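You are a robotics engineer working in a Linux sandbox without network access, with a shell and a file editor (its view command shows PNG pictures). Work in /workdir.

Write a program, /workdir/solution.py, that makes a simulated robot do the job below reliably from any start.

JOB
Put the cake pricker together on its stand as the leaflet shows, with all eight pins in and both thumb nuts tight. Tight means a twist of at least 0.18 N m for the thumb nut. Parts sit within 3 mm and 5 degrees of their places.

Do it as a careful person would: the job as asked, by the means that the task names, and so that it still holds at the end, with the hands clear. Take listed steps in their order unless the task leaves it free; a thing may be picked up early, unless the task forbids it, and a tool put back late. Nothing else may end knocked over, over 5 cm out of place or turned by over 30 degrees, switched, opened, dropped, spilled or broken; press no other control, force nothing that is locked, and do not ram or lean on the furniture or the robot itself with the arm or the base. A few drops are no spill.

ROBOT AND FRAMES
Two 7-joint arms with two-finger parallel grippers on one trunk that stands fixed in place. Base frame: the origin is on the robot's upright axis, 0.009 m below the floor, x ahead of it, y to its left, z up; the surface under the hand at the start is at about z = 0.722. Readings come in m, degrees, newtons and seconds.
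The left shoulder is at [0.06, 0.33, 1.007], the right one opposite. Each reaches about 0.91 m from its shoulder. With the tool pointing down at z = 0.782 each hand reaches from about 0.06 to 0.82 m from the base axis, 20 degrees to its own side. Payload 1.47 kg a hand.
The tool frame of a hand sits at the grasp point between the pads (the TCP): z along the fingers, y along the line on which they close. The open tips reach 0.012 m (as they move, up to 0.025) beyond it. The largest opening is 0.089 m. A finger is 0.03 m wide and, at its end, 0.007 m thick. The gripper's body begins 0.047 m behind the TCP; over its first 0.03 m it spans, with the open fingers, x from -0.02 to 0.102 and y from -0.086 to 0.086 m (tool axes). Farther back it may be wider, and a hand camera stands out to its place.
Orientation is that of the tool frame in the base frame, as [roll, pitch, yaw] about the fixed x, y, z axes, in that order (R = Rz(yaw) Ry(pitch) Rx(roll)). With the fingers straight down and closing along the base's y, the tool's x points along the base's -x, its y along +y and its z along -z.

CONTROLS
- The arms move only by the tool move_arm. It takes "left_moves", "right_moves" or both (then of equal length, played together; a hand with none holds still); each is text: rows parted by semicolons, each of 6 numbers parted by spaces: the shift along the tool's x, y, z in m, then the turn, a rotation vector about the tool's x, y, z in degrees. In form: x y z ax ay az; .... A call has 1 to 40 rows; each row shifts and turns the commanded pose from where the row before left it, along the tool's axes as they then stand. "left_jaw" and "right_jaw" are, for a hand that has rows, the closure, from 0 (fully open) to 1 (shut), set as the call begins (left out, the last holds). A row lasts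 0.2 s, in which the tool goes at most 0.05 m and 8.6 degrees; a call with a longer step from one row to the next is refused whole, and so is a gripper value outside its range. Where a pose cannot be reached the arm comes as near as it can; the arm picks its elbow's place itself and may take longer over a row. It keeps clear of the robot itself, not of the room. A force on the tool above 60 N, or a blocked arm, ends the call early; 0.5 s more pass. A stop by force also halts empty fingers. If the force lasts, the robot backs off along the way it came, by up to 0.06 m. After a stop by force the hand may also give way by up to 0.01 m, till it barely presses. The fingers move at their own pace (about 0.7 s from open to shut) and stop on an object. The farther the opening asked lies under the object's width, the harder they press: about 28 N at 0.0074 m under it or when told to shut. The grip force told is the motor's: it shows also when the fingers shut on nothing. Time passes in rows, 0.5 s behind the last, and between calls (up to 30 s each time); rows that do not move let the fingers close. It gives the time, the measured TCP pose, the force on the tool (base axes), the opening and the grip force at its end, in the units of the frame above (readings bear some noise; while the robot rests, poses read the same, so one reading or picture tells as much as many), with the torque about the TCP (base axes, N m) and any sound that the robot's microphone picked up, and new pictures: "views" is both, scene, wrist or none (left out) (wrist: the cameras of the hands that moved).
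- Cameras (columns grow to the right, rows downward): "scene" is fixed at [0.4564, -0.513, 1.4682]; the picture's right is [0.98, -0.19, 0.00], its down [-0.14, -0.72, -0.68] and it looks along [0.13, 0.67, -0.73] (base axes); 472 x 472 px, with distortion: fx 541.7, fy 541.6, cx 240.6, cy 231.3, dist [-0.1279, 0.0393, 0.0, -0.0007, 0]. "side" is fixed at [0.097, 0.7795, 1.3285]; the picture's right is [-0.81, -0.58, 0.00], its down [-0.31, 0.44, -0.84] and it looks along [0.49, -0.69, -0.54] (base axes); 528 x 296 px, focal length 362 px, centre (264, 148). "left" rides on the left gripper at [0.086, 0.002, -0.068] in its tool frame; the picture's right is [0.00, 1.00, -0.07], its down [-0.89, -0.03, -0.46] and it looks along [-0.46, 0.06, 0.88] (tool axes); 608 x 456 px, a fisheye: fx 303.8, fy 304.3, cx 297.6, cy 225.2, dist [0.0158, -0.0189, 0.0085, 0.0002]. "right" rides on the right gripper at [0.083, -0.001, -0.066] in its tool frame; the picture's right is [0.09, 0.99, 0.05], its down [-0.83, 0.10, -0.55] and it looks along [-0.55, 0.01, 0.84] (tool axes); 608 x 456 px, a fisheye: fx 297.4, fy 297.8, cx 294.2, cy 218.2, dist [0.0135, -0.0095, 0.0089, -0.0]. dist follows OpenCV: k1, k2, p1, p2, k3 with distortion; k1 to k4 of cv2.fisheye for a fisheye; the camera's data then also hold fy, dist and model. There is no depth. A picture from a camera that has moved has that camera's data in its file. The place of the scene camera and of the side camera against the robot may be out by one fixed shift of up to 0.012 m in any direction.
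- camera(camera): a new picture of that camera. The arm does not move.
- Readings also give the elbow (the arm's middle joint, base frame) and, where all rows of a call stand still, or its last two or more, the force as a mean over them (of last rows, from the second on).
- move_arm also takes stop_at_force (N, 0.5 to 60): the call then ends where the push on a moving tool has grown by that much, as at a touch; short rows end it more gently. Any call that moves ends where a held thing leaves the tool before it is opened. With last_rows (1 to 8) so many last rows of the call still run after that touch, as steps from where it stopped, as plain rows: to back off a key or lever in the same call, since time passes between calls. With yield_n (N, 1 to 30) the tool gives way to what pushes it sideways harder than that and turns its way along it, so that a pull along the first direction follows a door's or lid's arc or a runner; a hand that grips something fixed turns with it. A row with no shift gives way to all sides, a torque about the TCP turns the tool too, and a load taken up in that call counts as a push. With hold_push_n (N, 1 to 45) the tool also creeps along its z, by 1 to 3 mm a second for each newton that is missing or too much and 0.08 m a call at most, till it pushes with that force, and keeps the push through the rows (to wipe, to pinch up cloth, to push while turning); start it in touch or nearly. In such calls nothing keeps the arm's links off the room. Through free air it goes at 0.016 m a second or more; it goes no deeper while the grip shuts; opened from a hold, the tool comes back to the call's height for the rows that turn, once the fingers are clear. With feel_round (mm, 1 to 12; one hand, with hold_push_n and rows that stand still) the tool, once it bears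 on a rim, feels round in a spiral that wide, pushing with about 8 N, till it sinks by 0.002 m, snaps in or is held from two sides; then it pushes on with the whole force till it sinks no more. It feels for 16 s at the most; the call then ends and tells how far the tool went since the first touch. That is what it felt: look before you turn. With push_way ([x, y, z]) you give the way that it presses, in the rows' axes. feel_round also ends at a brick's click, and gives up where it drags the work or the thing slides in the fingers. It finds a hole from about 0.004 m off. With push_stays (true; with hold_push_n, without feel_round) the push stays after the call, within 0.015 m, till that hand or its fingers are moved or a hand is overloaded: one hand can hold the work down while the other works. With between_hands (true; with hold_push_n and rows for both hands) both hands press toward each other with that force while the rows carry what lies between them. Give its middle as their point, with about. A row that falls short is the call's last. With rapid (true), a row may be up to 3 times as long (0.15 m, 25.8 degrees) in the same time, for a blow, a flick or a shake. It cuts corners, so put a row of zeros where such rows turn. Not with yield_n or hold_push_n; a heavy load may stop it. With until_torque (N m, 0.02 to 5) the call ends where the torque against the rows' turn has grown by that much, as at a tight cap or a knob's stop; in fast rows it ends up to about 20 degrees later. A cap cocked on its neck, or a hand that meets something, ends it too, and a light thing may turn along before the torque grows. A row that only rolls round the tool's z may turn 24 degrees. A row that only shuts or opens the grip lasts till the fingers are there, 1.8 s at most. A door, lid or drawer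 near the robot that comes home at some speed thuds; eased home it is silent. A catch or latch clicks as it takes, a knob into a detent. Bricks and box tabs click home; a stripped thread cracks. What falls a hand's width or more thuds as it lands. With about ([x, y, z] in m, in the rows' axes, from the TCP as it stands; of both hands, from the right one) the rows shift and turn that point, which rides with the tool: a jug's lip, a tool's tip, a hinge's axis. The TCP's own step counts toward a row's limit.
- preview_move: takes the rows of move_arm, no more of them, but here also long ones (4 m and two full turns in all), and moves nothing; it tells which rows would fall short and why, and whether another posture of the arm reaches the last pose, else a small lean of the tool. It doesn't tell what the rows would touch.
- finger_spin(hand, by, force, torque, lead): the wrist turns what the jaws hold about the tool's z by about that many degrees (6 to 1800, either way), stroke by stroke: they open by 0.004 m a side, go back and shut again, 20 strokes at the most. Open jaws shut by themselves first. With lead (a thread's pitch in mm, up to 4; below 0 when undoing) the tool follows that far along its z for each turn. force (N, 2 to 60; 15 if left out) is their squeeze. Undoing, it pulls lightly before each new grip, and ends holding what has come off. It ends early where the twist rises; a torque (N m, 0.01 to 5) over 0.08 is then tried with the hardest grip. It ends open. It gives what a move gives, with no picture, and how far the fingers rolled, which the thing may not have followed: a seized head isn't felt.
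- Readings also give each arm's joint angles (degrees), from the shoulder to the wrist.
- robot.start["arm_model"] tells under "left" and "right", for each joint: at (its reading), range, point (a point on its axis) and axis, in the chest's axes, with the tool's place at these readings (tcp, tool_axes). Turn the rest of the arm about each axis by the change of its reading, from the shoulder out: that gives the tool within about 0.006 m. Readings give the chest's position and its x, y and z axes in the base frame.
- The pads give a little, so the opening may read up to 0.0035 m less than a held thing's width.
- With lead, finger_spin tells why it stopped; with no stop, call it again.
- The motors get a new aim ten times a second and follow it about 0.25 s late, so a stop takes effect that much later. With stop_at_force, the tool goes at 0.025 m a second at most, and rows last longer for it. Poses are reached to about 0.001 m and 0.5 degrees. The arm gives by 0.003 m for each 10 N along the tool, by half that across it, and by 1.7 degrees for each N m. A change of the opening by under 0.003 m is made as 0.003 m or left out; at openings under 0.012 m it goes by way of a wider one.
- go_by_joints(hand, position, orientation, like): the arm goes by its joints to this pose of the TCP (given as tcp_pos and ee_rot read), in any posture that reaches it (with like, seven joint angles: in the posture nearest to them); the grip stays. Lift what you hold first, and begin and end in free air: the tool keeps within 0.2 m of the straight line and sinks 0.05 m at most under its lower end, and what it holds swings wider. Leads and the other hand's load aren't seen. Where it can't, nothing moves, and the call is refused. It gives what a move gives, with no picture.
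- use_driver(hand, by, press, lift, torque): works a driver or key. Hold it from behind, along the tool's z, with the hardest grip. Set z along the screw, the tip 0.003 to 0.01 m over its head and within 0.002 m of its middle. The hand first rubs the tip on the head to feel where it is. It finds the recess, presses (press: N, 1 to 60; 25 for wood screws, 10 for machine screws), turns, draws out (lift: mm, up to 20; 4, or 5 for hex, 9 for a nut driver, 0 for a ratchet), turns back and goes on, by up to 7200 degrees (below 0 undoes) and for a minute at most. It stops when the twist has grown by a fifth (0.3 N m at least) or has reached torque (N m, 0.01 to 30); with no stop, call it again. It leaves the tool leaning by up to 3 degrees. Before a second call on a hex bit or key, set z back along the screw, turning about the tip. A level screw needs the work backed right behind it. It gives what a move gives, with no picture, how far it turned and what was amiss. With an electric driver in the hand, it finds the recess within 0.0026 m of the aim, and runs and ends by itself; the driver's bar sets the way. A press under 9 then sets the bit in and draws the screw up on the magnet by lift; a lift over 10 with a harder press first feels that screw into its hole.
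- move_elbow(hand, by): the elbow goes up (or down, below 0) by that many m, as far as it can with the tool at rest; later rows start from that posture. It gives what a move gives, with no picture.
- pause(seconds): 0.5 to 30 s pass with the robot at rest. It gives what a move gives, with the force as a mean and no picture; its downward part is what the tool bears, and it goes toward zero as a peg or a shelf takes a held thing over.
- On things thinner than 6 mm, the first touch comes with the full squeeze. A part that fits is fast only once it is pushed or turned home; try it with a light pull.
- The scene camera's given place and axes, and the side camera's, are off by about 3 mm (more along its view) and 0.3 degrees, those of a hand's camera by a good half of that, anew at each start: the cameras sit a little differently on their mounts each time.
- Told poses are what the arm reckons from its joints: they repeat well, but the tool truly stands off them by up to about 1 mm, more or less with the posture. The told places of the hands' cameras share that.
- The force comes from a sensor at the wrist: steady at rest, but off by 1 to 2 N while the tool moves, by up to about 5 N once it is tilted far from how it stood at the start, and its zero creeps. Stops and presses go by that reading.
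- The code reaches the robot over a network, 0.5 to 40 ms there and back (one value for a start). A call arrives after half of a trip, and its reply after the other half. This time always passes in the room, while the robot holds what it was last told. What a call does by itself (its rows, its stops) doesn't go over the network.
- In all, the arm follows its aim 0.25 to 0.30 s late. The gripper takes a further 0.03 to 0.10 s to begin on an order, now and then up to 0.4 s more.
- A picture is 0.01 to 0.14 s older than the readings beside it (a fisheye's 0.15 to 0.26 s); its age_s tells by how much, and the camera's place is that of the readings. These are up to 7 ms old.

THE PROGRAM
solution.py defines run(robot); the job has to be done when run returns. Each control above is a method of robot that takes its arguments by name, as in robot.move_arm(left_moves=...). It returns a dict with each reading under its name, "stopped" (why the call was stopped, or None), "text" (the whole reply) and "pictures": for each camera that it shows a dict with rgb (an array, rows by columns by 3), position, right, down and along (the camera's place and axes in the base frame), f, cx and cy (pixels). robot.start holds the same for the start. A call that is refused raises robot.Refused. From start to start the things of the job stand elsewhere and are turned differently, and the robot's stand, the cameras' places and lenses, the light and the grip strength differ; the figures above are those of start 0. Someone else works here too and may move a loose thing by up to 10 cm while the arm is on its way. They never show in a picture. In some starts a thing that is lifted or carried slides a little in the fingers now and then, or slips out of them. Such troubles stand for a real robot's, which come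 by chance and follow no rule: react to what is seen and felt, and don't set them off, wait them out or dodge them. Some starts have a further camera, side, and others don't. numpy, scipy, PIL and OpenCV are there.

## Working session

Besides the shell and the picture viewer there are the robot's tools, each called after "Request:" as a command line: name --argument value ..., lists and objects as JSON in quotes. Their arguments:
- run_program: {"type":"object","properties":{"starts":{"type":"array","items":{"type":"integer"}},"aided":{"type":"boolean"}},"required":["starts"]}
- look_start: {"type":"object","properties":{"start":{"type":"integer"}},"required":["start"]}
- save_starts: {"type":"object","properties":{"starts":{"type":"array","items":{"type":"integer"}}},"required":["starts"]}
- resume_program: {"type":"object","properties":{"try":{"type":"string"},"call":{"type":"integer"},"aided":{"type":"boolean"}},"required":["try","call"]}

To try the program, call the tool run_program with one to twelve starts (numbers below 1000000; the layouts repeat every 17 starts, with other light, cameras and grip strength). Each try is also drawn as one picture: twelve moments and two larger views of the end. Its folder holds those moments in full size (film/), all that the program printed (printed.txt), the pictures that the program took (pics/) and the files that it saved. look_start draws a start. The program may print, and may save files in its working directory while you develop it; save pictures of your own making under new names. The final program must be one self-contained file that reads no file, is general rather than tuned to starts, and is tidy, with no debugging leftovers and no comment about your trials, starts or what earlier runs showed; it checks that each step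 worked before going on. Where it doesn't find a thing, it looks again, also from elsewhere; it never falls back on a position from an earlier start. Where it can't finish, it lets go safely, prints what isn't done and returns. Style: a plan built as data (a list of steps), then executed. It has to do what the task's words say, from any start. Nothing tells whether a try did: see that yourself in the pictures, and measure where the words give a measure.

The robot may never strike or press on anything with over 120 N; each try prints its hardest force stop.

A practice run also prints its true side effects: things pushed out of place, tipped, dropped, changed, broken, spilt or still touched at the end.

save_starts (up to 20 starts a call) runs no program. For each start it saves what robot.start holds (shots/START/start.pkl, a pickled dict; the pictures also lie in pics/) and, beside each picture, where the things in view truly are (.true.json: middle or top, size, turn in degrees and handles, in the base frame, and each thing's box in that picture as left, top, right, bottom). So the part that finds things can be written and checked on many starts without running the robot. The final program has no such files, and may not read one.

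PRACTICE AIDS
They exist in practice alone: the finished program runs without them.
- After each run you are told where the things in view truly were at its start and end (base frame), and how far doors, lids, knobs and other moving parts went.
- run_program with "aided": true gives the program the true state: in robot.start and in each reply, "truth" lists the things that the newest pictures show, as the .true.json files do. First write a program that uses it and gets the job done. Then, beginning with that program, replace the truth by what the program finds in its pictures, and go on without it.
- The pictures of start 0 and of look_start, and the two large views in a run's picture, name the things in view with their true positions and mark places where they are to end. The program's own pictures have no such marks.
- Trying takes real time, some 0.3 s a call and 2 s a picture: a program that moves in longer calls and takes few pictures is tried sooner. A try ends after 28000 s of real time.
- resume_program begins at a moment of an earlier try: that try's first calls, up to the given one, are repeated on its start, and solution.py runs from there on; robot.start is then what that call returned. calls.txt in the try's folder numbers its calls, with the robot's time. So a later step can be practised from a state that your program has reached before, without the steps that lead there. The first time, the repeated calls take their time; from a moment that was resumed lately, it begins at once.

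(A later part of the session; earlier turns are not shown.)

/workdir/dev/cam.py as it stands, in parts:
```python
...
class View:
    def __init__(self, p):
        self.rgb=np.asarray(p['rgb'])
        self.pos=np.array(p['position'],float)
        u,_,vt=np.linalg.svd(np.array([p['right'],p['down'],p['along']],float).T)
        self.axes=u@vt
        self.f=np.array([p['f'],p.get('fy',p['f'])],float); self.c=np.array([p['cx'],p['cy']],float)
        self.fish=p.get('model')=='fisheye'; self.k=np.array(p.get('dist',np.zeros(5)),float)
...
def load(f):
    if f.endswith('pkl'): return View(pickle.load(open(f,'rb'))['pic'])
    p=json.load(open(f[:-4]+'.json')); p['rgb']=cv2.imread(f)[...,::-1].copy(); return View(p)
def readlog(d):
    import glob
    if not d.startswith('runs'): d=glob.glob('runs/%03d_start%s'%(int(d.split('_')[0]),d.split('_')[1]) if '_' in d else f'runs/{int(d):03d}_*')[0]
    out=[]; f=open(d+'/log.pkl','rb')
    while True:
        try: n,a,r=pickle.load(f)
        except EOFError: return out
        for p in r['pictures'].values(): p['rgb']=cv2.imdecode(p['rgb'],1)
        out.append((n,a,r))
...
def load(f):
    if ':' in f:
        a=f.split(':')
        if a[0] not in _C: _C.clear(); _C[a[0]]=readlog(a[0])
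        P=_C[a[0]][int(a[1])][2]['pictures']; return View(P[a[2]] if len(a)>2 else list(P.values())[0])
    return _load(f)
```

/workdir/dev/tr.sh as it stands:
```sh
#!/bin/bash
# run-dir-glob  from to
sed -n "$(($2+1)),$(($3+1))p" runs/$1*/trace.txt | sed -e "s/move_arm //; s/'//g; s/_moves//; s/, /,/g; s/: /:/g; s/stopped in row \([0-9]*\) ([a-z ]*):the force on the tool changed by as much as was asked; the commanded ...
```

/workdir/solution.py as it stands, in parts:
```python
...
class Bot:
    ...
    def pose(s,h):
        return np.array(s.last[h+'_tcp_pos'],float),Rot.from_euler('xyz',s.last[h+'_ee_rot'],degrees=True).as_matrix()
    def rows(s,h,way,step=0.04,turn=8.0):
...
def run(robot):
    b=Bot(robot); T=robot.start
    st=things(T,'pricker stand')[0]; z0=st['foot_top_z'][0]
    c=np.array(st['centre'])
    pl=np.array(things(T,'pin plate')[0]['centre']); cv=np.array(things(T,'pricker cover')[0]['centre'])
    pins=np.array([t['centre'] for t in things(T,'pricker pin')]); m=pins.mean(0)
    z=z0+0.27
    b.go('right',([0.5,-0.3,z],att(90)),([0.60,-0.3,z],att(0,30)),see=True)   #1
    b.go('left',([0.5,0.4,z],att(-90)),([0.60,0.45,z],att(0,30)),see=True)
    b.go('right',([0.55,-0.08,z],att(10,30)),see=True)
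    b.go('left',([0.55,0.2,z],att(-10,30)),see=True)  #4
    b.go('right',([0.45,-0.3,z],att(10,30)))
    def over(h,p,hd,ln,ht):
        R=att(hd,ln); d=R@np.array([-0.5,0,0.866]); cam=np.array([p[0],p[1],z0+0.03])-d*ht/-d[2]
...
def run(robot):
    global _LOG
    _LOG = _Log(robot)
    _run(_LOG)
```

```bash
cd /workdir; cat > src/00_head.py <<'E'
"""Assemble the cake pricker on its stand: plate, eight pins, cover and two thumb nuts.

The parts are found with the hand cameras by fitting their known proportions to the pictures.
The job is a list of steps (see make_plan); each step is checked before the next begins.
"""
import itertools
from collections import namedtuple
from functools import cached_property

import cv2
import numpy as np
from scipy import ndimage
from scipy.optimize import linear_sum_assignment
from scipy.spatial.transform import Rotation

MM = 0.001
UP = np.array([0.0, 0.0, 1.0])
FLAT = np.array([1.0, 1.0, 0.0])


class Setback(Exception):
    """A step did not go as expected; it may be tried again after a new look."""


# ---------------------------------------------------------------- geometry

def norm(v):
    return np.linalg.norm(v, axis=-1)


def unit(v):
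    v = np.asarray(v, float)
    return v / (norm(v)[..., None] + 1e-12)


def wrap(angle, period=360.0):
    return (angle + period / 2) % period - period / 2


def bearing(v):
    return np.degrees(np.arctan2(v[1], v[0]))


def toward(heading):
    return np.array([np.cos(np.radians(heading)), np.sin(np.radians(heading)), 0.0])


def turn(axis, angle):
    return Rotation.from_rotvec(unit(axis) * angle, degrees=True).as_matrix()


def turn_vector(matrix):
    return Rotation.from_matrix(matrix).as_rotvec(degrees=True)


def angle_between(a, b):
    return np.degrees(np.arccos(np.clip((unit(a) * unit(b)).sum(-1), -1, 1)))


class Pose:
    """Place and axes of a tool or part, and the part's size against its nominal one."""

    def __init__(self, place, axes=None, size=(1.0, 1.0, 1.0)):
        self.place = np.array(place, float)
        self.axes = np.eye(3) if axes is None else np.array(axes, float)
        self.size = np.array(size, float)

    def at(self, points):
        return self.place + (np.asarray(points, float) * self.size) @ self.axes.T

    def local(self, points):
        return (np.asarray(points, float) - self.place) @ self.axes / self.size

    def shifted(self, by):
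        return Pose(self.place + by, self.axes, self.size)

    def raised(self, by):
        return self.shifted(UP * by)

    def turned(self, rotation, about=None):
        about = self.place if about is None else about
        return Pose(about + rotation @ (self.place - about), rotation @ self.axes, self.size)

    def carried(self, old, new):
        """Where this pose goes when it is fixed to a frame that moves from old to new."""
        return self.turned(new.axes @ old.axes.T, old.place).shifted(new.place - old.place)

    @property
    def heading(self):
        return bearing(self.axes[:, 0])

    @property
    def tilt(self):
        return angle_between(self.axes[:, 2], UP)


def box(xs, ys, zs):
    return np.array(list(itertools.product(xs, ys, zs)), float) * MM


def cylinder(radius, zs):
    return np.array([radius * toward(a) + z * UP for z in zs for a in range(0, 360, 15)]) * MM


E
cat > src/10_parts.py <<'E'
# ---------------------------------------------------------------- the parts' proportions
# Figures are nominal millimetres; the true width and height scales are measured in each run.

Shape = namedtuple("Shape", "colour solids")

STAND_TOP = 58 * MM
STAND = Shape("teal", [box((-89, -77), (-28, 28), (-54, 0)), box((77, 89), (-28, 28), (-54, 0))])

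PLATE_THICKNESS = 8 * MM
PLATE_WIDTH = 56 * MM
PIN_HOLES = box((-45, -15, 15, 45), (-17, 17), (0,))
DOWEL_HOLES = box((-83, 83), (0,), (0,))
STUDS = box((-68, 68), (0,), (0,))

HEAD_RADIUS = 5.5 * MM
HEAD_HEIGHT = 10 * MM
HEAD = Shape("red", [cylinder(5.5, (-5, 5))])

COVER = Shape("teal", [box((-78, 78), (-28, 28), (-5, 0))])

NUT_RADIUS = 13 * MM
NUT_HEIGHT = 15 * MM
NUT = Shape("dark", [cylinder(12.7, (-7, 7))])


E
cat > src/20_view.py <<'E'
# ---------------------------------------------------------------- pictures

def tip_reach(width):
    """How far the finger tips stand beyond the TCP at this opening."""
    return np.interp(width / MM, (0, 11, 27, 40, 55, 70, 80, 89),
                     (25.0, 25.4, 25.3, 24.3, 22.3, 18.9, 15.8, 12.5)) * MM


def sample(image, px):
    """Values of an image at fractional pixels (an array whose last axis is column, row)."""
    if image.ndim == 3:
        return np.stack([sample(image[..., i], px) for i in range(image.shape[2])], -1)
    return ndimage.map_coordinates(image, [px[..., 1], px[..., 0]], order=1, mode="nearest")


def disc(diameter):
    side = int(diameter) | 1
    return cv2.getStructuringElement(cv2.MORPH_ELLIPSE, (side, side))


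class View:
    """One fisheye picture of a hand camera, with the hand's pose and opening at that moment."""

    def __init__(self, picture, tool, width):
        self.rgb = np.asarray(picture["rgb"], np.float32)
        self.tool, self.width = tool, width
        self.place = np.array(picture["position"], float)
        left, _, right = np.linalg.svd(np.array([picture[k] for k in ("right", "down", "along")], float).T)
        self.axes = left @ right
        self.focal = np.array([picture["f"], picture.get("fy", picture["f"])], float)
        self.centre = np.array([picture["cx"], picture["cy"]], float)
        self.lens = np.append(np.array(picture["dist"], float)[3::-1], 1.0)

    def project(self, points):
        q = (np.asarray(points, float) - self.place) @ self.axes
        across = norm(q[..., :2]) + 1e-12
        angle = np.arctan2(across, q[..., 2])
        spread = angle * np.polyval(self.lens, np.minimum(angle, 1.4) ** 2) / across
        return q[..., :2] * spread[..., None] * self.focal + self.centre

    def rays(self, px):
        m = (np.asarray(px, float) - self.centre) / self.focal
        angle = bent = norm(m) + 1e-12
        for _ in range(6):
            angle = bent / np.polyval(self.lens, angle ** 2)
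        local = np.concatenate([m * (np.sin(angle) / bent)[..., None], np.cos(angle)[..., None]], -1)
        return local @ self.axes.T

    def on_plane(self, px, point, normal=UP):
        rays = self.rays(px)
        return self.place + rays * (((point - self.place) @ normal) / (rays @ normal))[..., None]

    def pixel_size(self, point):
        return norm(point - self.place) / self.focal[0]

    def outline(self, corners):
        """Indices of the corners of a convex solid that make up its silhouette."""
        q = (corners - self.place) @ self.axes
        flat = (q[:, :2] / np.maximum(q[:, 2:], 0.1 * norm(q)[:, None]) * 1000).astype(np.float32)
        return cv2.convexHull(flat, returnPoints=False).ravel()

    def paint(self, mask, corners, value):
        ring = corners[self.outline(corners)]
        dense = np.linspace(ring, np.roll(ring, -1, 0), 6, endpoint=False, axis=1).reshape(-1, 3)
        cv2.fillPoly(mask, [np.round(self.project(dense)).astype(np.int32)], value)

    @cached_property
    def free(self):
        """Mask of the pixels that show the room, not the gripper or the lens's dark rim."""
        mask = np.zeros(self.rgb.shape[:2], np.uint8)
        cv2.circle(mask, tuple(int(c) for c in self.centre), int(self.focal[0] * 0.99), 1, -1)
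        mask[[0, 1, -2, -1]] = 0
        mask[:, [0, 1, -2, -1]] = 0
        gap, tip = self.width / 2 / MM - 0.8, tip_reach(self.width) / MM
        for side in (-1, 1):
            for outer, back, front in ((8.5, 14, 0.5), (15, 45, 11), (65, 60, 33)):
                part = box((-15, 16), (side * gap, side * (gap + outer)), (tip - back, tip - front))
                self.paint(mask, self.tool.at(part), 0)
        self.paint(mask, self.tool.at(box((-20, 24), (-70, 70), (-70, -42))), 0)
        return mask

    def is_free(self, px):
        return sample(self.free, np.round(np.atleast_2d(px))) > 0

    def sees(self, points):
        return self.is_free(self.project(points))

    @cached_property
    def smooth(self):
        return cv2.GaussianBlur(self.rgb, (0, 0), 0.7)

    @cached_property
    def grey(self):
        return self.smooth.mean(2)

    # The colour maps are positive where a pixel has that colour.
    @cached_property
    def red(self):
        r, g, b = cv2.split(self.smooth)
        return np.minimum((r - 2 * g + b) / (r + g + b + 30) - 0.2, (r - b) / (r + b + 20) - 0.1)

    @cached_property
    def teal(self):
        r, g, b = cv2.split(self.smooth)
        return np.minimum((g - r) / (g + r + 15) - 0.18, (b - r) / (b + r + 15) - 0.05)

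    @cached_property
    def dark(self):
        value = self.smooth.max(2)
        level = np.median(value[self.free > 0])
        around = cv2.morphologyEx(value, cv2.MORPH_CLOSE, np.ones((111, 111), np.uint8))
        return 0.5 - value / (0.5 * (level + around))

    def blobs(self, colour, least=12):
        """Centre pixels and mean radii (in pixels) of the patches of one colour."""
        mask = ((getattr(self, colour) > 0) & (self.free > 0)).astype(np.uint8)
        mask = cv2.morphologyEx(mask, cv2.MORPH_OPEN, disc(3))
        _, _, stats, centres = cv2.connectedComponentsWithStats(mask)
        keep = stats[1:, cv2.CC_STAT_AREA] >= least
        return centres[1:][keep], np.sqrt(stats[1:, cv2.CC_STAT_AREA][keep] / np.pi)

    def spots(self, diameter):
        """Centre pixels of small round dark spots of about this diameter, and the colour round them."""
        ground = cv2.morphologyEx(self.grey, cv2.MORPH_CLOSE, disc(2 * diameter + 4))
        depth = (ground - self.grey) / (ground + 10) * self.free
        peak = cv2.dilate(depth, disc(diameter + 4))
        weight = np.clip((depth / (peak + 1e-6) - 0.3) / 0.3, 0, 1) * (peak > 0.2) * (depth > 0.08)
        labels, count = ndimage.label(weight > 0)
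        index = np.arange(1, count + 1)
        area = ndimage.sum(weight, labels, index) / (np.pi / 4 * (diameter ** 2 + 4))
        index = index[(area > 0.2) & (area < 4)]
        if not len(index):
            return np.zeros((0, 2)), np.zeros((0, 3))
        px = np.array(ndimage.center_of_mass(weight, labels, index))[:, ::-1]
        ring = px[:, None] + np.array([toward(a)[:2] for a in range(0, 360, 30)]) * (diameter + 1.5)
        darkest = np.percentile(sample(self.grey, ring), 20, axis=1)
        keep = sample(self.grey, px) < 0.85 * darkest
        return px[keep], np.median(sample(self.smooth, ring), axis=1)[keep]

    def sharpen_edges(self, px, normals, span=3.0):
        """Move edge pixels along their normals to where the colour is halfway between both sides."""
        steps = np.arange(-span, span + 0.01, 0.25)
        profile = sample(self.rgb, px[:, None] + normals[:, None] * steps[:, None])
        inner, outer = profile[:, :3].mean(1), profile[:, -3:].mean(1)
        contrast = norm(inner - outer)
        share = np.einsum("nsc,nc->ns", profile - outer[:, None], inner - outer) / (contrast[:, None] ** 2 + 1)
        shift = np.clip(2 * share - 0.5, 0, 1).sum(1) * 0.25 - span - 0.125
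        return px + normals * np.where(contrast > 12, shift, 0)[:, None], contrast

    def find_edges(self, colour, px, normals, reach):
        """The nearest pixel along each outward normal at which the colour ends."""
        steps = np.arange(-reach, reach + 0.01, 0.5)
        inside = sample(getattr(self, colour), px[:, None] + normals[:, None] * steps[:, None]) > 0
        cost = np.where(inside[:, :-1] & ~inside[:, 1:], np.abs(steps[:-1] + 0.25), np.inf)
        edges = px + normals * (steps[cost.argmin(1)] + 0.25)[:, None]
        found = np.isfinite(cost.min(1)) & self.is_free(edges + 2 * normals)
        return self.sharpen_edges(edges, normals)[0], found


# ---------------------------------------------------------------- fitting parts to pictures

Sighting = namedtuple("Sighting", "view points px normals")


def freedom(xy=0.05, z=0.0, tilt=0.0, yaw=0.0, wide=0.0, tall=0.0):
    """How far a fit may move a pose: metres, degrees and shares of its size; zero holds it."""
    return np.array([xy, xy, z, tilt, tilt, yaw, wide, tall])


def nudged(pose, by):
    rotation = Rotation.from_rotvec(by[3:6], degrees=True).as_matrix()
    return Pose(pose.place + by[:3], rotation @ pose.axes, pose.size + by[[6, 6, 7]])


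def misfit(pose, sightings):
    return np.concatenate([((s.view.project(pose.at(s.points)) - s.px) * s.normals).sum(1) for s in sightings])


def adjust(guess, sightings, free, slack=1.0, begin=None):
    """Robust least squares of a pose; slack is the misfit (pixels) from which a sighting counts less."""
    ways = np.diag(free)[free > 0]
    x = np.zeros(len(ways)) if begin is None else begin
    for step in range(7):
        error = misfit(nudged(guess, x @ ways), sightings)
        slope = np.array([misfit(nudged(guess, x @ ways + 1e-4 * w), sightings) - error for w in ways]) / 1e-4
        weight = 2 / (1 + (error / (slack * max(1, 4 - step))) ** 2) ** 2 / max(1.0, slack) ** 2
        x = x - np.linalg.solve((slope * weight) @ slope.T + np.eye(len(x)), (slope * weight) @ error + x)
    return nudged(guess, x @ ways), x


def silhouette(view, shape, pose):
    """Points of a shape that lie on its outline in a view, with their pixels and outward normals."""
    parts = []
    for solid in shape.solids:
        ring = solid[view.outline(pose.at(solid))]
        ring = np.vstack([ring, ring[:1]])
        length = np.append(0, np.cumsum(norm(np.diff(view.project(pose.at(ring)), axis=0))))
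        count = int(np.clip(length[-1] / 3, 24, 120))
        along = (np.arange(count) + 0.5) * length[-1] / count
        points, ahead = (np.stack([np.interp(along + d, length, c) for c in ring.T], -1) for d in (0, 0.05))
        px = view.project(pose.at(points))
        normals = unit((view.project(pose.at(ahead)) - px)[:, ::-1] * (1, -1))
        outward = np.sign(((px - px.mean(0)) * normals).sum())
        parts.append((points, px, normals * outward))
    points, px, normals = (np.vstack(p) for p in zip(*parts))
    shown = view.is_free(px) & view.is_free(px + 2 * normals)
    return points[shown], px[shown], normals[shown]


def fit_outline(shape, guess, views, free, doubt=0.01):
    """Fit a shape's outline to the views; gives the pose and the share of the outline that agrees."""
    pose, x, agreed = guess, None, 0.0
    for share in (1, 1, 0.5, 0.25, 0.1):
        sightings, shown, reach = [], 0, 0
        for view in views:
            points, px, normals = silhouette(view, shape, pose)
            if len(points):
                reach = max(3.0, share * doubt / view.pixel_size(pose.place))
                edges, found = view.find_edges(shape.colour, px, normals, reach)
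                sightings.append(Sighting(view, points[found], edges[found], normals[found]))
                shown += len(points)
        if sum(len(s.px) for s in sightings) < 8:
            return guess, 0.0
        pose, x = adjust(guess, sightings, free, reach / 2.5, x)
        agreed = (np.abs(misfit(pose, sightings)) < 1.5).sum() / shown
    return pose, agreed


def point_sighting(view, points, px):
    normals = np.tile(np.eye(2), (len(px), 1))
    return Sighting(view, np.repeat(points, 2, 0), np.repeat(px, 2, 0), normals)


def pair_up(expected, seen, limit):
    """Indices of the expected and the seen points that are each other's nearest within a limit."""
    if not len(seen) or not len(expected):
        return np.zeros(0, int), np.zeros(0, int)
    distance = norm(expected[:, None] - seen[None])
    nearest = distance.argmin(1)
    mutual = distance.argmin(0)[nearest] == np.arange(len(expected))
    index = np.flatnonzero((distance.min(1) < limit) & mutual)
    return index, nearest[index]


def finger_edges(width):
    """Points on the edges that the open fingers show to their camera, with the edges' directions."""
    points, ways = [], []
    for side in (-1, 1):
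        y = width / 2 / MM - 0.3
        for start, end, count in (((-13.4, y, -18.3), (-13.4, y, 4.7), 10), ((-8.4, y, 9.7), (11.6, y, 9.7), 8),
                                  ((16.6, y + 3, 8.8), (16.6, y + 5, 8.8), 4),
                                  ((16.6, y + 6.95, 5.8), (16.6, y + 6.95, -1.2), 5)):
            line = np.linspace(start, end, count) * (1, side, 1) * MM
            points.append(line)
            ways.append(np.tile(side * unit(line[-1] - line[0]), (count, 1)))
    return np.vstack(points), np.vstack(ways)


def mount_error(views):
    """How far a hand camera truly sits from its told place (tool axes), judged by the open fingers."""
    grid = box(*[np.arange(-8, 8.1, 0.8)] * 3)
    score, lines = 0, []
    for view in views:
        points, ways = finger_edges(view.width)
        px = view.project(view.tool.at(points))
        normals = unit((view.project(view.tool.at(points + 0.1 * MM * ways)) - px)[:, ::-1] * (1, -1))
        trial = view.project(view.tool.at(points - grid[:, None]))
        level = np.log(view.smooth.max(2) + 15)
        rise = sample(level, trial + 1.5 * normals) - sample(level, trial - 1.5 * normals)
        score = score + np.clip(rise, -0.3, 0.9).mean(1)
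        lines.append((view, points, normals))
    rough, errors = grid[score.argmax()], []
    for view, points, normals in lines:
        guess = Pose(view.tool.at(-rough), view.tool.axes)
        edges, contrast = view.sharpen_edges(view.project(guess.at(points)), normals, 4.0)
        clear = contrast > 40
        seen = Sighting(view, points[clear], edges[clear], normals[clear])
        errors.append(-view.tool.local(adjust(guess, [seen], freedom(0.003, 0.003))[0].place))
    return np.median(errors, axis=0)


def colour_gains(views):
    """Gains that make the commonest colour of the views, the table's, grey."""
    pixels = np.vstack([view.smooth[view.free > 0][::7] for view in views])
    pixels = pixels[(pixels.min(1) > 30) & (pixels.max(1) < 250)]
    tint = pixels / pixels.mean(1, keepdims=True)
    common = np.median(tint, axis=0)
    for radius in (0.12, 0.08, 0.06):
        near = norm(tint - common) < radius
        common = tint[near].mean(0) if near.any() else common
    return (1 / common).astype(np.float32)


E
cat > dev/lib.py <<'E'
import sys,glob,pickle,json,time
sys.path.insert(0,'/workdir/dev')
from cam import readlog
exec(compile(''.join(open(f).read() for f in sorted(glob.glob('/workdir/src/*.py'))),'/workdir/solution.py','exec'))
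np.set_printoptions(precision=2,suppress=True,linewidth=170)
def rawview(r,h): return View(r['pictures'][h],Pose(r[h+'_tcp_pos'],Rotation.from_euler('xyz',r[h+'_ee_rot'],degrees=True).as_matrix()),r[h+'_width'])
class Run:
    def __init__(s,name):
        s.L=readlog(name); s.cal={}
        for h in('left','right'):
            vs=[rawview(r,h) for _,_,r in s.L if h in r['pictures'] and r.get(h+'_width',0)>0.088][:4]
            if vs: s.cal[h]=(mount_error(vs),colour_gains(vs))
    def view(s,i,h=None):
        r=s.L[i][2]; h=h or [c for c in r['pictures'] if c in s.cal][0]
        v=rawview(r,h); v.place=v.place+v.tool.axes@s.cal[h][0]; v.rgb=v.rgb*s.cal[h][1]; return v
def truth(s,name):
    th={}
    for k in (s%17,s%17+17,s%17+34):
        for f in glob.glob(f'/workdir/shots/{k}/pics/*.true.json'):
            for t in json.load(open(f))['things']:
                if t['name']==name and all(norm(np.subtract(c,t['centre']))>0.004 for c in th): th[tuple(t['centre'])]=t
    return list(th.values())
def scales(s):
    t=truth(s,'pricker stand')[0]; p=truth(s,'pricker pin')[0]
    return np.array([t['size'][0]/0.188]*2+[(t['size'][2]+p['size'][2])/0.129]),t['foot_top_z'][0]
def draw(v,items=(),K=2):
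    im=cv2.resize(np.clip(v.rgb[...,::-1],0,255).astype(np.uint8),None,fx=K,fy=K,interpolation=cv2.INTER_CUBIC)
    for px,c in items:
        for p in np.atleast_2d(px): cv2.circle(im,tuple(int(a) for a in (p+.5)*K),1,c,-1)
    return im
E
cat > dev/t1.py <<'E'
from lib import *
from scipy.optimize import minimize
for s in (0,11,3):
    R=Run(f'5_{s}'); size,z0=scales(s); print(s,size,[c[0]*1000 for c in R.cal.values()])
    t=truth(s,'pricker stand')[0]; g=Pose([*t['centre'][:2],z0+0.058*size[2]],turn(UP,t['yaw']),size)
    vs=[R.view(i) for i in (4,13,14,15)]
    p,q=fit_outline(STAND,g,vs,freedom(0.02,0.02,0,10,0.1,0.1)); print(' stand',(p.place-g.place)*1000,round(p.heading-g.heading,2),np.round(p.size/size*100,1),round(q,2))
    def dims(shape,p,vs,make,x0):
        x=np.array(x0,float)
        for it in range(3):
            sh=make(x); S=[];J=[]
            for v in vs:
                pt,px,n=silhouette(v,sh,p)
                if not len(pt): continue
                e,f=v.find_edges(sh.colour,px,n,4); S.append((v,e[f]))
            def res(x):
                out=[]
                for v,e in S:
                    d=[]
                    for so in make(x).solids:
                        c=p.at(so); ring=c[v.outline(c)]; dense=np.linspace(ring,np.roll(ring,-1,0),12,endpoint=False,axis=1).reshape(-1,3)
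                        cn=v.project(dense).astype(np.float32); d.append([cv2.pointPolygonTest(cn,tuple(map(float,a)),True) for a in e])
                    out.append(np.max(d,0))
                return np.concatenate(out)
            from scipy.optimize import least_squares
            x=least_squares(lambda y:res(y-1000),x+1000,loss='cauchy',f_scale=0.5,diff_step=5e-5,max_nfev=8).x-1000
        return x
    p.size=size; p.place[2]=z0
    print('   cheek in,out,half,bottom,top',dims(STAND,p,vs[1:],lambda x:Shape('teal',[box((-x[1],-x[0]),(-x[2],x[2]),x[3:5]),box(x[:2],(-x[2],x[2]),x[3:5])]),[77,89,28,4,58]))
    t=truth(s,'pricker cover')[0]; g=Pose([*t['centre'][:2],t['foot_top_z'][0]+0.005*size[2]],turn(UP,t['yaw']),size)
    vs=[R.view(i) for i in (2,4,6,7,8,9,10,11,12)]
    p,q=fit_outline(COVER,g,vs,freedom(0.02,0.02,10,10,0.1,0.5)); print(' cover',(p.place-g.place)*1000,round(p.heading-g.heading,2),round(p.tilt,2),np.round(p.size/size*100,1),round(q,2))
    vs=[R.view(i) for i in (1,3,42,43,44,45,46)]
    for t in truth(s,'pricker pin')[:3]:
        g=Pose([*t['centre'][:2],t['foot_top_z'][1]-0.005*size[2]],None,size)
        p,q=fit_outline(HEAD,g,vs,freedom(0.02,0.02,0,0,0.1,0.3),0.004); print(' pin',(p.place-g.place)*1000,np.round(p.size/size*100,1),round(q,2))
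    for t in truth(s,'thumb nut'):
        g=Pose(t['centre'],None,size)
        p,q=fit_outline(NUT,g,vs,freedom(0.02,0.02,0,0,0.1,0.3),0.004); print(' nut',(p.place-g.place)*1000,np.round(p.size/size*100,1),round(q,2))
E
time python3 dev/t1.py 2>&1 | tail -32
```

```text
0 [0.99 0.99 0.95] [array([-2.08,  2.97, -1.49]), array([-2.01, -1.4 ,  1.96])]
 stand [0.24 0.26 0.16] 0.1 [100.  100.   93.5] 0.79
   cheek in,out,half,bottom,top [76.65 90.38 27.49  8.47 56.33]
 cover [ 1.24 -0.35  0.95] 0.04 1.49 [ 99.7  99.7 123.8] 0.88
 pin [0.01 0.56 1.39] [96.  96.  94.2] 0.99
 pin [0.79 0.08 0.41] [94.4 94.4 96.3] 0.94
 pin [ 0.48 -0.28  0.21] [96.6 96.6 94.3] 0.89
 nut [ 2.21  1.28 -1.92] [ 99.7  99.7 123. ] 0.77
 nut [0.42 0.53 0.98] [98.4 98.4 79.3] 0.58
11 [0.9  0.9  1.02] [array([-1.68,  2.89, -1.39]), array([0.3 , 1.44, 0.49])]
 stand [1.27 0.95 0.25] 0.02 [99.7 99.7 92.3] 0.77
   cheek in,out,half,bottom,top [76.7  89.2  27.41  8.74 57.94]
 cover [0.53 0.52 1.21] -0.6 0.33 [99.6 99.6 86.8] 0.87
 pin [ 0.31 -0.59 -0.12] [98.3 98.3 93.7] 1.0
 pin [ 0.67 -0.09 -0.06] [98.2 98.2 94.9] 1.0
 pin [ 0.07 -0.65  0.01] [96.8 96.8 97.9] 1.0
 nut [ 0.05 -0.24  1.91] [100.2 100.2  70. ] 0.77
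 nut [0.14 0.47 0.96] [100.4 100.4  88.3] 0.75
3 [1.02 1.02 1.09] [array([-2.34,  1.77, -0.33]), array([ 0.79, -2.55,  0.08])]
 stand [0.82 0.09 0.86] -0.23 [99.8 99.8 94.3] 0.81
   cheek in,out,half,bottom,top [76.74 90.57 27.59  8.03 56.45]
 cover [ 1.01  0.83 -0.62] 0.19 0.2 [100.3 100.3 102.7] 0.91
 pin [-0.04  0.38 -0.88] [99.1 99.1 91.1] 0.97
 pin [-0.34 -0.02 -0.75] [99.1 99.1 93.1] 0.98
 pin [ 0.17  0.77 -0.56] [98.8 98.8 95.5] 0.99
 nut [0.5  1.   1.44] [99.7 99.7 78.7] 0.94
 nut [-1.98 -1.19 -2.03] [108.  108.  137.1] 0.39
real	0m7.098s
user	0m6.544s
sys	0m0.525s
```

```bash
cd /workdir; sed -i 's/^STAND = .*/STAND = Shape("teal", [box((side * 77, side * 89), (-27.7, 27.7), (-50, -0.3)) for side in (-1, 1)])/; s/^HEAD = .*/HEAD = Shape("red", [cylinder(5.4, (-4.75, 4.75))])/; s/^NUT = .*/NUT = Shape("dark", [cylinder(12.7, (-6.3, 6.7))])/' src/10_parts.py; cat > dev/t2.py <<'E'
from lib import *
ims=[]
for s,k in ((0,0),(0,1),(3,0),(3,1),(11,0)):
    R=Run(f'5_{s}'); size,z0=scales(s)
    t=truth(s,'thumb nut')[k]; g=Pose(t['centre'],None,size); row=[]
    for i in (1,3,42,43,44,45,46):
        v=R.view(i); c=v.project(g.place).astype(int)
        if not v.sees(g.place)[0]: row.append(np.zeros((240,240,3),np.uint8)); continue
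        pt,px,n=silhouette(v,NUT,g); e,f=v.find_edges('dark',px,n,6)
        v.rgb=255*(v.rgb/255)**0.6
        im=draw(v,[(px,(0,255,0)),(e[f],(0,0,255))],4); im=cv2.copyMakeBorder(im,120,120,120,120,0); row.append(im[c[1]*4:c[1]*4+240,c[0]*4:c[0]*4+240])
    ims+=[r for r in row if r.any()]
ims=ims[:28]; ims+=[ims[0]*0]*(-len(ims)%7)
cv2.imwrite('pics/a.png',np.vstack([np.hstack(ims[i:i+7]) for i in range(0,len(ims),7)]))
E
python3 dev/t2.py 2>&1 | tail
```

```text
(no output)
```

View /workdir/pics/a.png

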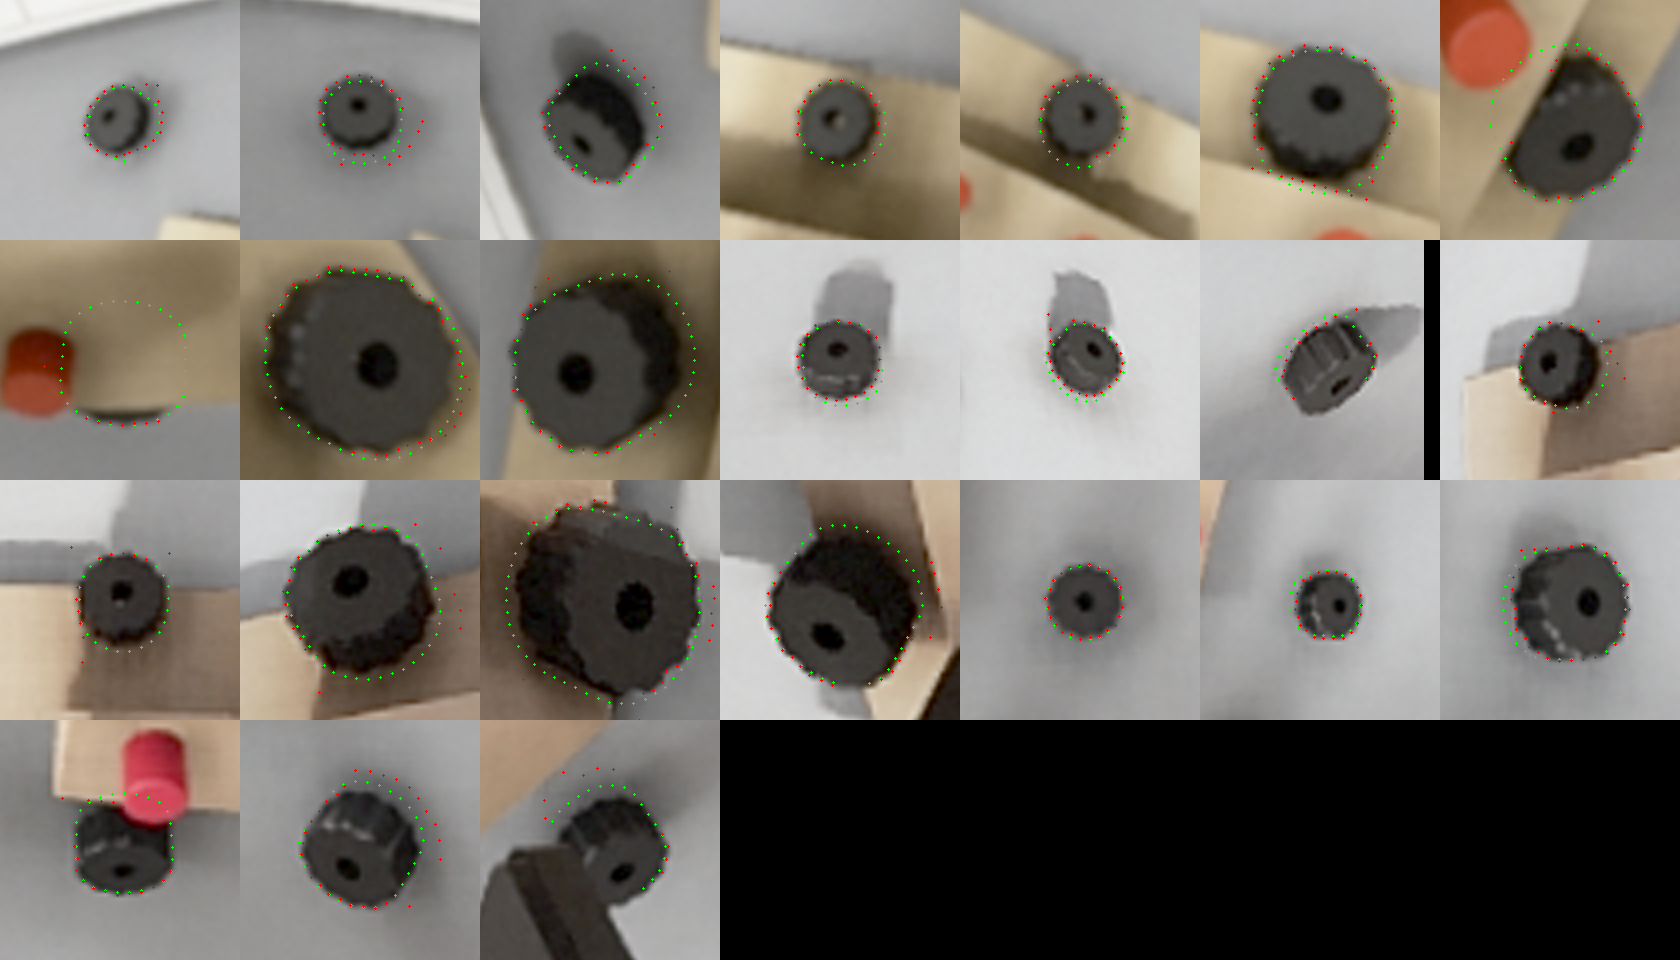

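```bash
cd /workdir; sed -i 's/^NUT = .*/NUT = Shape("dark", [cylinder(12.6, (-11.3, -0.3))])/' src/10_parts.py; python3 - <<'E'
import re
f='src/20_view.py'; s=open(f).read()
s=s.replace('''        value = self.smooth.max(2)
        level = np.median(value[self.free > 0])
        around = cv2.morphologyEx(value, cv2.MORPH_CLOSE, np.ones((111, 111), np.uint8))
        return 0.5 - value / (0.5 * (level + around))
''','''        value = 1.5 * self.smooth.max(2) - 0.5 * self.smooth.min(2)
        level = np.median(self.grey[self.free > 0])
        around = cv2.morphologyEx(self.smooth.max(2), cv2.MORPH_CLOSE, np.ones((111, 111), np.uint8))
        return 0.4 * np.log((0.21 * (level + around) + 20) / (value + 20))
''')
s=s.replace('''        """The nearest pixel along each outward normal at which the colour ends."""
        steps = np.arange(-reach, reach + 0.01, 0.5)
        inside = sample(getattr(self, colour), px[:, None] + normals[:, None] * steps[:, None]) > 0
        cost = np.where(inside[:, :-1] & ~inside[:, 1:], np.abs(steps[:-1] + 0.25), np.inf)
        edges = px + normals * (steps[cost.argmin(1)] + 0.25)[:, None]
        found = np.isfinite(cost.min(1)) & self.is_free(edges + 2 * normals)
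''','''        """The pixel along each outward normal, within reach, at which the colour ends most clearly."""
        steps = np.arange(-reach - 2, reach + 2.01, 0.5)
        level = sample(getattr(self, colour), px[:, None] + normals[:, None] * steps[:, None])
        ends = (level[:, :-8] > 0) & (level[:, 8:] < 0.04)
        fall = (level[:, 2:-6] - level[:, 6:-2]) * ends * (1 - 0.4 * np.abs(steps[4:-4]) / reach)
        edges = px + normals * steps[4:-4][fall.argmax(1)][:, None]
        found = (fall.max(1) > 0.04) & self.is_free(edges + 2 * normals)
''')
open(f,'w').write(s)
E
cat > src/40_hand.py <<'E'
# ---------------------------------------------------------------- the hands

FULL_OPENING = 0.089
CAMERA_AT = np.array([0.085, 0.0, -0.067])


def attitude(heading, lean=0.0):
    """Tool axes with the camera side toward the heading and the fingers leaning that way from plumb."""
    return Rotation.from_euler("ZY", (heading, -lean), degrees=True).as_matrix() @ np.diag([1.0, -1.0, -1.0])


def tool_heading(axes):
    return bearing(axes[:, 1]) + 90


def tool_for(point, axes, held_at):
    """The tool pose that brings a point given in tool axes to a point in the room."""
    return Pose(point - axes @ np.asarray(held_at, float), axes)


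class Hand:
    """One arm with its gripper and camera. Its aim is the pose last commanded."""

    def __init__(self, robot, side):
        self.robot, self.side = robot, side
        self.sign = 1 if side == "left" else -1
        self.reply = robot.start
        self.aim = self.pose
        self.mount, self.gains = np.zeros(3), np.ones(3, np.float32)
        model = robot.start["arm_model"][side]
        joints = np.array(model["point"])
        self.shoulder = joints[0] + robot.start["chest position"]
        self.span = norm(joints[3] - joints[0]) + norm(joints[4] - joints[3])
        self.wrist_offset = norm(joints[6] - joints[5])
        self.tool_length = norm(model["tcp"] - joints[6])

    def reading(self, name):
        return self.reply[f"{self.side}_{name}"]

    @property
    def pose(self):
        axes = Rotation.from_euler("xyz", self.reading("ee_rot"), degrees=True).as_matrix()
        return Pose(self.reading("tcp_pos"), axes)

    @property
    def width(self):
        return self.reading("width")

    def outward(self, point):
        return bearing(point - self.shoulder)

    def wrist_turn(self, pose):
        return wrap(tool_heading(pose.axes) - self.outward(pose.place))

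    def spare_reach(self, pose):
        """How much farther the arm could stretch with the tool at this pose; negative if out of reach."""
        flange = (pose.at((0, 0, -self.tool_length)) - self.shoulder) @ pose.axes
        return self.span - np.hypot(flange[2], norm(flange[:2]) - self.wrist_offset)

    def strain(self, pose):
        """A cost that grows as a pose nears the end of the arm's reach or of the wrist's range."""
        spare = self.spare_reach(pose) / MM
        return (max(0, 15 - spare) + 200 * max(0, 2 - spare)
                + 0.02 * abs(self.wrist_turn(pose)) + 2 * max(0, abs(self.wrist_turn(pose)) - 135))

    def call(self, control, **arguments):
        self.reply = getattr(self.robot, control)(**arguments)
        return self.reply

    def view(self):
        """The picture in the last reply, corrected for the camera's mount and colour cast."""
        view = View(self.reply["pictures"][self.side], self.pose, self.width)
        view.place += self.pose.axes @ self.mount
        view.rgb *= self.gains
        return view

    def path(self, goals, step):
        """Poses a row apart that lead through the goals, turning the wrist the way its range allows."""
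        poses, here = [], self.aim
        wrist = self.sign * self.reading("joint angles")[6]
        wrist += wrap(self.wrist_turn(here) - wrist)
        for goal in goals:
            swing = wrap(tool_heading(goal.axes) - tool_heading(here.axes))
            if abs(swing) > 20:
                swing = self.wrist_turn(goal) - wrist + self.outward(goal.place) - self.outward(here.place)
            wrist += swing - self.outward(goal.place) + self.outward(here.place)
            rest = turn_vector((turn(UP, swing) @ here.axes).T @ goal.axes)
            count = max(1, int(np.ceil(max(norm(goal.place - here.place) / step, (abs(swing) + norm(rest)) / 8))))
            for t in np.arange(1, count + 1) / count:
                axes = turn(UP, swing * t) @ here.axes @ turn(rest, norm(rest) * t)
                poses.append(Pose(here.place + t * (goal.place - here.place), axes))
            here = goal
        return poses

    def play(self, poses, opening=None, look=False, **options):
        """Run through the poses, one a row; tells whether a touch or the like ended it early."""
        for first in range(0, len(poses), 40):
            rows = []
            for pose in poses[first:first + 40]:
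                row = np.append(self.aim.local(pose.place), turn_vector(self.aim.axes.T @ pose.axes))
                rows.append(" ".join(f"{value:.6f}" for value in row))
                self.aim = pose
            arguments = {f"{self.side}_moves": "; ".join(rows), **options}
            if opening is not None:
                arguments[f"{self.side}_jaw"] = float(np.clip(1 - opening / FULL_OPENING, 0, 1))
            if look and first + 40 >= len(poses):
                arguments["views"] = "wrist"
            if self.call("move_arm", **arguments)["stopped"]:
                self.aim = self.pose
                return True
        return False

    def move(self, *goals, step=0.04, opening=None, look=False):
        """Move through free air and come to rest."""
        poses = self.path(goals, step)
        poses += [poses[-1] if poses else self.aim] * (2 if look else 1)
        if self.play(poses, opening, look):
            raise Setback(f"the {self.side} hand was stopped: {self.reply['stopped']}")
        if norm(self.pose.place - self.aim.place) > 5 * MM:
            raise Setback(f"the {self.side} hand did not reach its pose")

    def look(self, *goals, step=0.04, opening=None):
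        self.move(*goals, step=step, opening=opening, look=True)
        return self.view()

    def feel(self, goal, force, step=0.002):
        """Move gently toward a goal; tells whether something was touched on the way."""
        return self.play(self.path([goal], step), stop_at_force=force)

    def set_opening(self, opening):
        self.play([self.aim] * 3, opening)

    def raise_elbow(self):
        try:
            self.call("move_elbow", hand=self.side, by=0.3)
        except self.robot.Refused:
            pass


E
cat > dev/e3.py <<'E'
def things(r,name): return [t for t in r['truth'] if t['name']==name]
def run(robot):
    T=robot.start; L=Hand(robot,'left'); R=Hand(robot,'right')
    st=things(T,'pricker stand')[0]; z0=st['foot_top_z'][0]; c=np.array(st['centre'])
    S=Pose([c[0],c[1],z0],turn(UP,st['yaw']))
    L.move(Pose([0.55,0.3,z0+0.27],attitude(0,15)),opening=0.0); print(L.reading('elbow'),L.pose.place-L.aim.place)
    L.raise_elbow(); print(L.reading('elbow'),L.pose.place-L.aim.place)
    L.move(L.aim.raised(-0.01)); print(L.pose.place-L.aim.place)
    p=S.at([-0.083,-0.05,0.06]); A=attitude(0,0)
    L.move(Pose(p+UP*0.08,A),Pose(p,A))
    for k in range(6):
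        L.feel(L.aim.shifted([0.003,0,0]),12,0.001)
    L.move(L.aim.shifted([-0.005,0,0]),L.aim.raised(0.2))
    R.move(Pose([0.5,-0.2,z0+0.27],attitude(0,0)),opening=0.0); R.raise_elbow()
    pb=things(T,'pin board')[0]; B=Pose([*pb['centre'][:2],z0],turn(UP,pb['yaw']))
    p=B.at([0,-0.06,0.06])
    R.move(Pose(p+UP*0.08,A),Pose(p,A))
    for k in range(6):
        R.feel(R.aim.shifted([0.003,0,0]),12,0.001)
    R.move(R.aim.shifted([-0.005,0,0]),R.aim.raised(0.2))
E
cat src/*.py dev/e3.py dev/shim.py > solution.py
```

```text
(no output)
```

Request:
run_program --starts '[0]' --aided true

```text
start 0: the program ran to its end; ended at 39 s after 21 calls; force stops 0; side effects: none; picture: runs/006_start0/film.png
truly, at the start (base frame, m): pricker stand middle [0.663, 0.136, 0.756], turned -92.0 degrees; pin plate middle [0.57, 0.444, 0.759], turned -79.0 degrees; pricker pin middle [0.657, -0.078, 0.759], turned -112.0 degrees; pricker pin middle [0.651, -0.117, 0.759], turned -154.0 degrees; pricker pin middle [0.646, -0.156, 0.759], turned 66.0 degrees; pricker pin middle [0.64, -0.196, 0.759], turned -154.0 degrees; pricker pin middle [0.608, -0.071, 0.759], turned -34.0 degrees; pricker pin middle [0.603, -0.11, 0.759], turned -162.0 degrees; pricker pin middle [0.597, -0.149, 0.759], turned 38.0 degrees; pricker pin middle [0.591, -0.189, 0.759], turned -157.0 degrees; pricker cover middle [0.679, 0.432, 0.765], turned 92.0 degrees; thumb nut middle [0.766, -0.02, 0.729], turned 30.0 degrees; thumb nut middle [0.697, -0.158, 0.737], turned 77.0 degrees; plate board middle [0.616, 0.437, 0.733], turned -86.0 degrees; pin board middle [0.619, -0.133, 0.75], turned -98.0 degrees
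truly, at the end (base frame, m): pricker stand middle [0.669, 0.136, 0.756], turned -96.0 degrees; pin plate middle [0.57, 0.444, 0.759], turned -79.0 degrees; pricker pin middle [0.666, -0.078, 0.759], turned -112.0 degrees; pricker pin middle [0.66, -0.117, 0.759], turned -154.0 degrees; pricker pin middle [0.654, -0.156, 0.759], turned 66.0 degrees; pricker pin middle [0.649, -0.196, 0.759], turned -154.0 degrees; pricker pin middle [0.617, -0.071, 0.759], turned -35.0 degrees; pricker pin middle [0.611, -0.11, 0.759], turned -163.0 degrees; pricker pin middle [0.606, -0.149, 0.759], turned 38.0 degrees; pricker pin middle [0.6, -0.188, 0.759], turned -157.0 degrees; pricker cover middle [0.679, 0.432, 0.765], turned 92.0 degrees; thumb nut middle [0.766, -0.02, 0.729], turned 30.0 degrees; thumb nut middle [0.705, -0.158, 0.737], turned 77.0 degrees; pin board middle [0.628, -0.133, 0.75], turned -98.0 degrees; pricker leaflet middle [0.893, 0.149, 0.842], turned -84.0 degrees; plate board middle [0.616, 0.437, 0.733], turned -86.0 degrees
[0.078, 0.3632, 1.3018] [-0.0002  0.0008  0.0003]
[0.078, 0.3632, 1.3018] [-0.0003  0.0008  0.0003]
[-0.0005  0.      0.0002]
```

```bash
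cd /workdir; dev/tr.sh 006 1 30 200
```

```text
1 {left:26,left_jaw:1.0} 5.8 [0.5498,0.3008,0.9923] [179.8,-14.9,-0.1] [0.2,0.0,-0.4] [-0.01,0.01,0.0] 0.0 22.8 [48,-10,-43,125,-11,48,11]  
2 move_elbow {hand:left,by:0.3} 6.7 [0.5497,0.3008,0.9923] [179.8,-14.9,-0.2] [0.2,0.1,-0.3] [-0.01,0.0,0.0] 0.0 22.7 [48,-10,-43,125,-11,48,11]  [left hand out of reach,approached as far as the arm c
3 {left:2} 7.6 [0.5495,0.3,0.9822] [179.8,-14.9,-0.2] [0.2,0.1,-0.1] [-0.01,0.02,0.0] 0.0 22.4 [48,-9,-43,126,-10,46,11]  
4 {left:7} 9.6 [0.6149,0.2211,0.7822] [180.0,0.1,0.1] [0.0,-0.1,0.4] [0.02,-0.01,0.0] 0.0 22.9 [40,37,-32,104,26,47,-6]  
5 {left:4,saf:12} 11.0 [0.6187,0.2216,0.7824] [180.0,0.0,0.1] [-0.1,0.0,0.1] [0.0,-0.03,0.0] 0.0 22.9 [39,38,-32,103,26,47,-6]  
6 {left:4,saf:12} 12.3 [0.6219,0.221,0.7823] [180.0,0.0,0.1] [-0.3,0.0,0.0] [0.0,-0.04,0.0] 0.0 22.6 [39,38,-32,102,27,47,-6]  
7 {left:4,saf:12} 13.7 [0.6247,0.2214,0.7825] [180.0,0.1,0.1] [-1.8,-0.1,0.5] [-0.01,0.0,-0.01] 0.0 22.7 [39,39,-32,101,27,48,-6]  
8 {left:4,saf:12} 15.0 [0.6276,0.2211,0.7826] [180.0,0.1,0.1] [-2.4,0.8,0.2] [0.02,0.04,0.0] 0.0 22.4 [38,39,-32,100,27,48,-6]  
9 {left:4,saf:12} 16.4 [0.6315,0.2211,0.7823] [180.0,0.1,0.0] [-1.5,-0.5,0.2] [-0.01,0.01,-0.01] 0.0 22.7 [38,40,-32,100,27,49,-6]  
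10 {left:4,saf:12} 17.7 [0.6341,0.2212,0.7823] [180.0,0.1,0.1] [-2.1,0.1,0.5] [0.02,0.02,-0.01] 0.0 23.2 [38,40,-32,99,27,49,-6]  
11 {left:8} 19.9 [0.634,0.2209,0.983] [180.0,0.0,0.1] [0.2,0.2,0.2] [-0.02,0.02,0.0] 0.0 22.6 [40,26,-38,85,16,74,1]  
12 {right:24,right_jaw:1.0} 25.2 [0.5,-0.2,0.9923] [179.8,-0.1,-0.2] [0.1,0.3,0.3] [-0.07,0.02,0.0] 0.0 22.4 [39,-3,-22,116,-2,67,18]  
13 move_elbow {hand:right,by:0.3} 26.1 [0.4999,-0.2,0.9924] [179.8,-0.1,-0.1] [0.1,0.2,0.3] [-0.05,0.01,0.0] 0.0 23.4 [39,-3,-22,116,-2,67,18]  [right hand out of reach,approached as far as the arm ca
14 {right:8} 28.2 [0.5601,-0.1245,0.7818] [179.8,-0.1,-0.1] [-0.1,0.2,0.1] [-0.05,-0.02,0.0] 0.0 23.1 [40,30,-19,111,14,41,13]  
15 {right:4,saf:12} 29.6 [0.563,-0.1251,0.7821] [179.8,-0.1,-0.1] [0.2,0.3,-0.3] [-0.05,0.04,-0.01] 0.0 22.1 [40,30,-19,111,14,41,13]  
16 {right:4,saf:12} 30.9 [0.5665,-0.1246,0.7821] [179.8,-0.1,-0.1] [0.3,0.0,0.0] [-0.01,0.06,0.0] 0.0 22.2 [39,30,-18,110,14,42,13]  
17 {right:4,saf:12} 32.3 [0.5695,-0.1251,0.7823] [179.8,-0.1,-0.1] [-0.2,0.2,0.1] [-0.02,0.05,0.0] 0.0 22.8 [39,31,-18,109,14,42,13]  
18 {right:4,saf:12} 33.6 [0.5726,-0.1248,0.7825] [179.8,-0.1,-0.1] [-1.8,0.6,0.3] [-0.05,0.02,-0.01] 0.0 23.3 [39,31,-18,108,14,42,13]  
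19 {right:4,saf:12} 35.0 [0.5759,-0.1249,0.782] [179.8,-0.1,-0.1] [-1.4,0.5,0.6] [-0.05,0.01,0.0] 0.0 23.0 [38,32,-18,108,14,43,13]  
20 {right:4,saf:12} 36.4 [0.5788,-0.1244,0.7822] [179.8,0.0,-0.1] [-1.6,0.0,0.1] [-0.01,0.06,-0.01] 0.0 22.8 [38,32,-18,107,14,43,13]  
21 {right:8} 38.5 [0.5791,-0.125,0.9824] [179.8,-0.1,-0.1] [-0.1,0.4,-0.4] [-0.05,-0.02,0.0] 0.0 23.5 [39,17,-21,93,6,70,18]  
```

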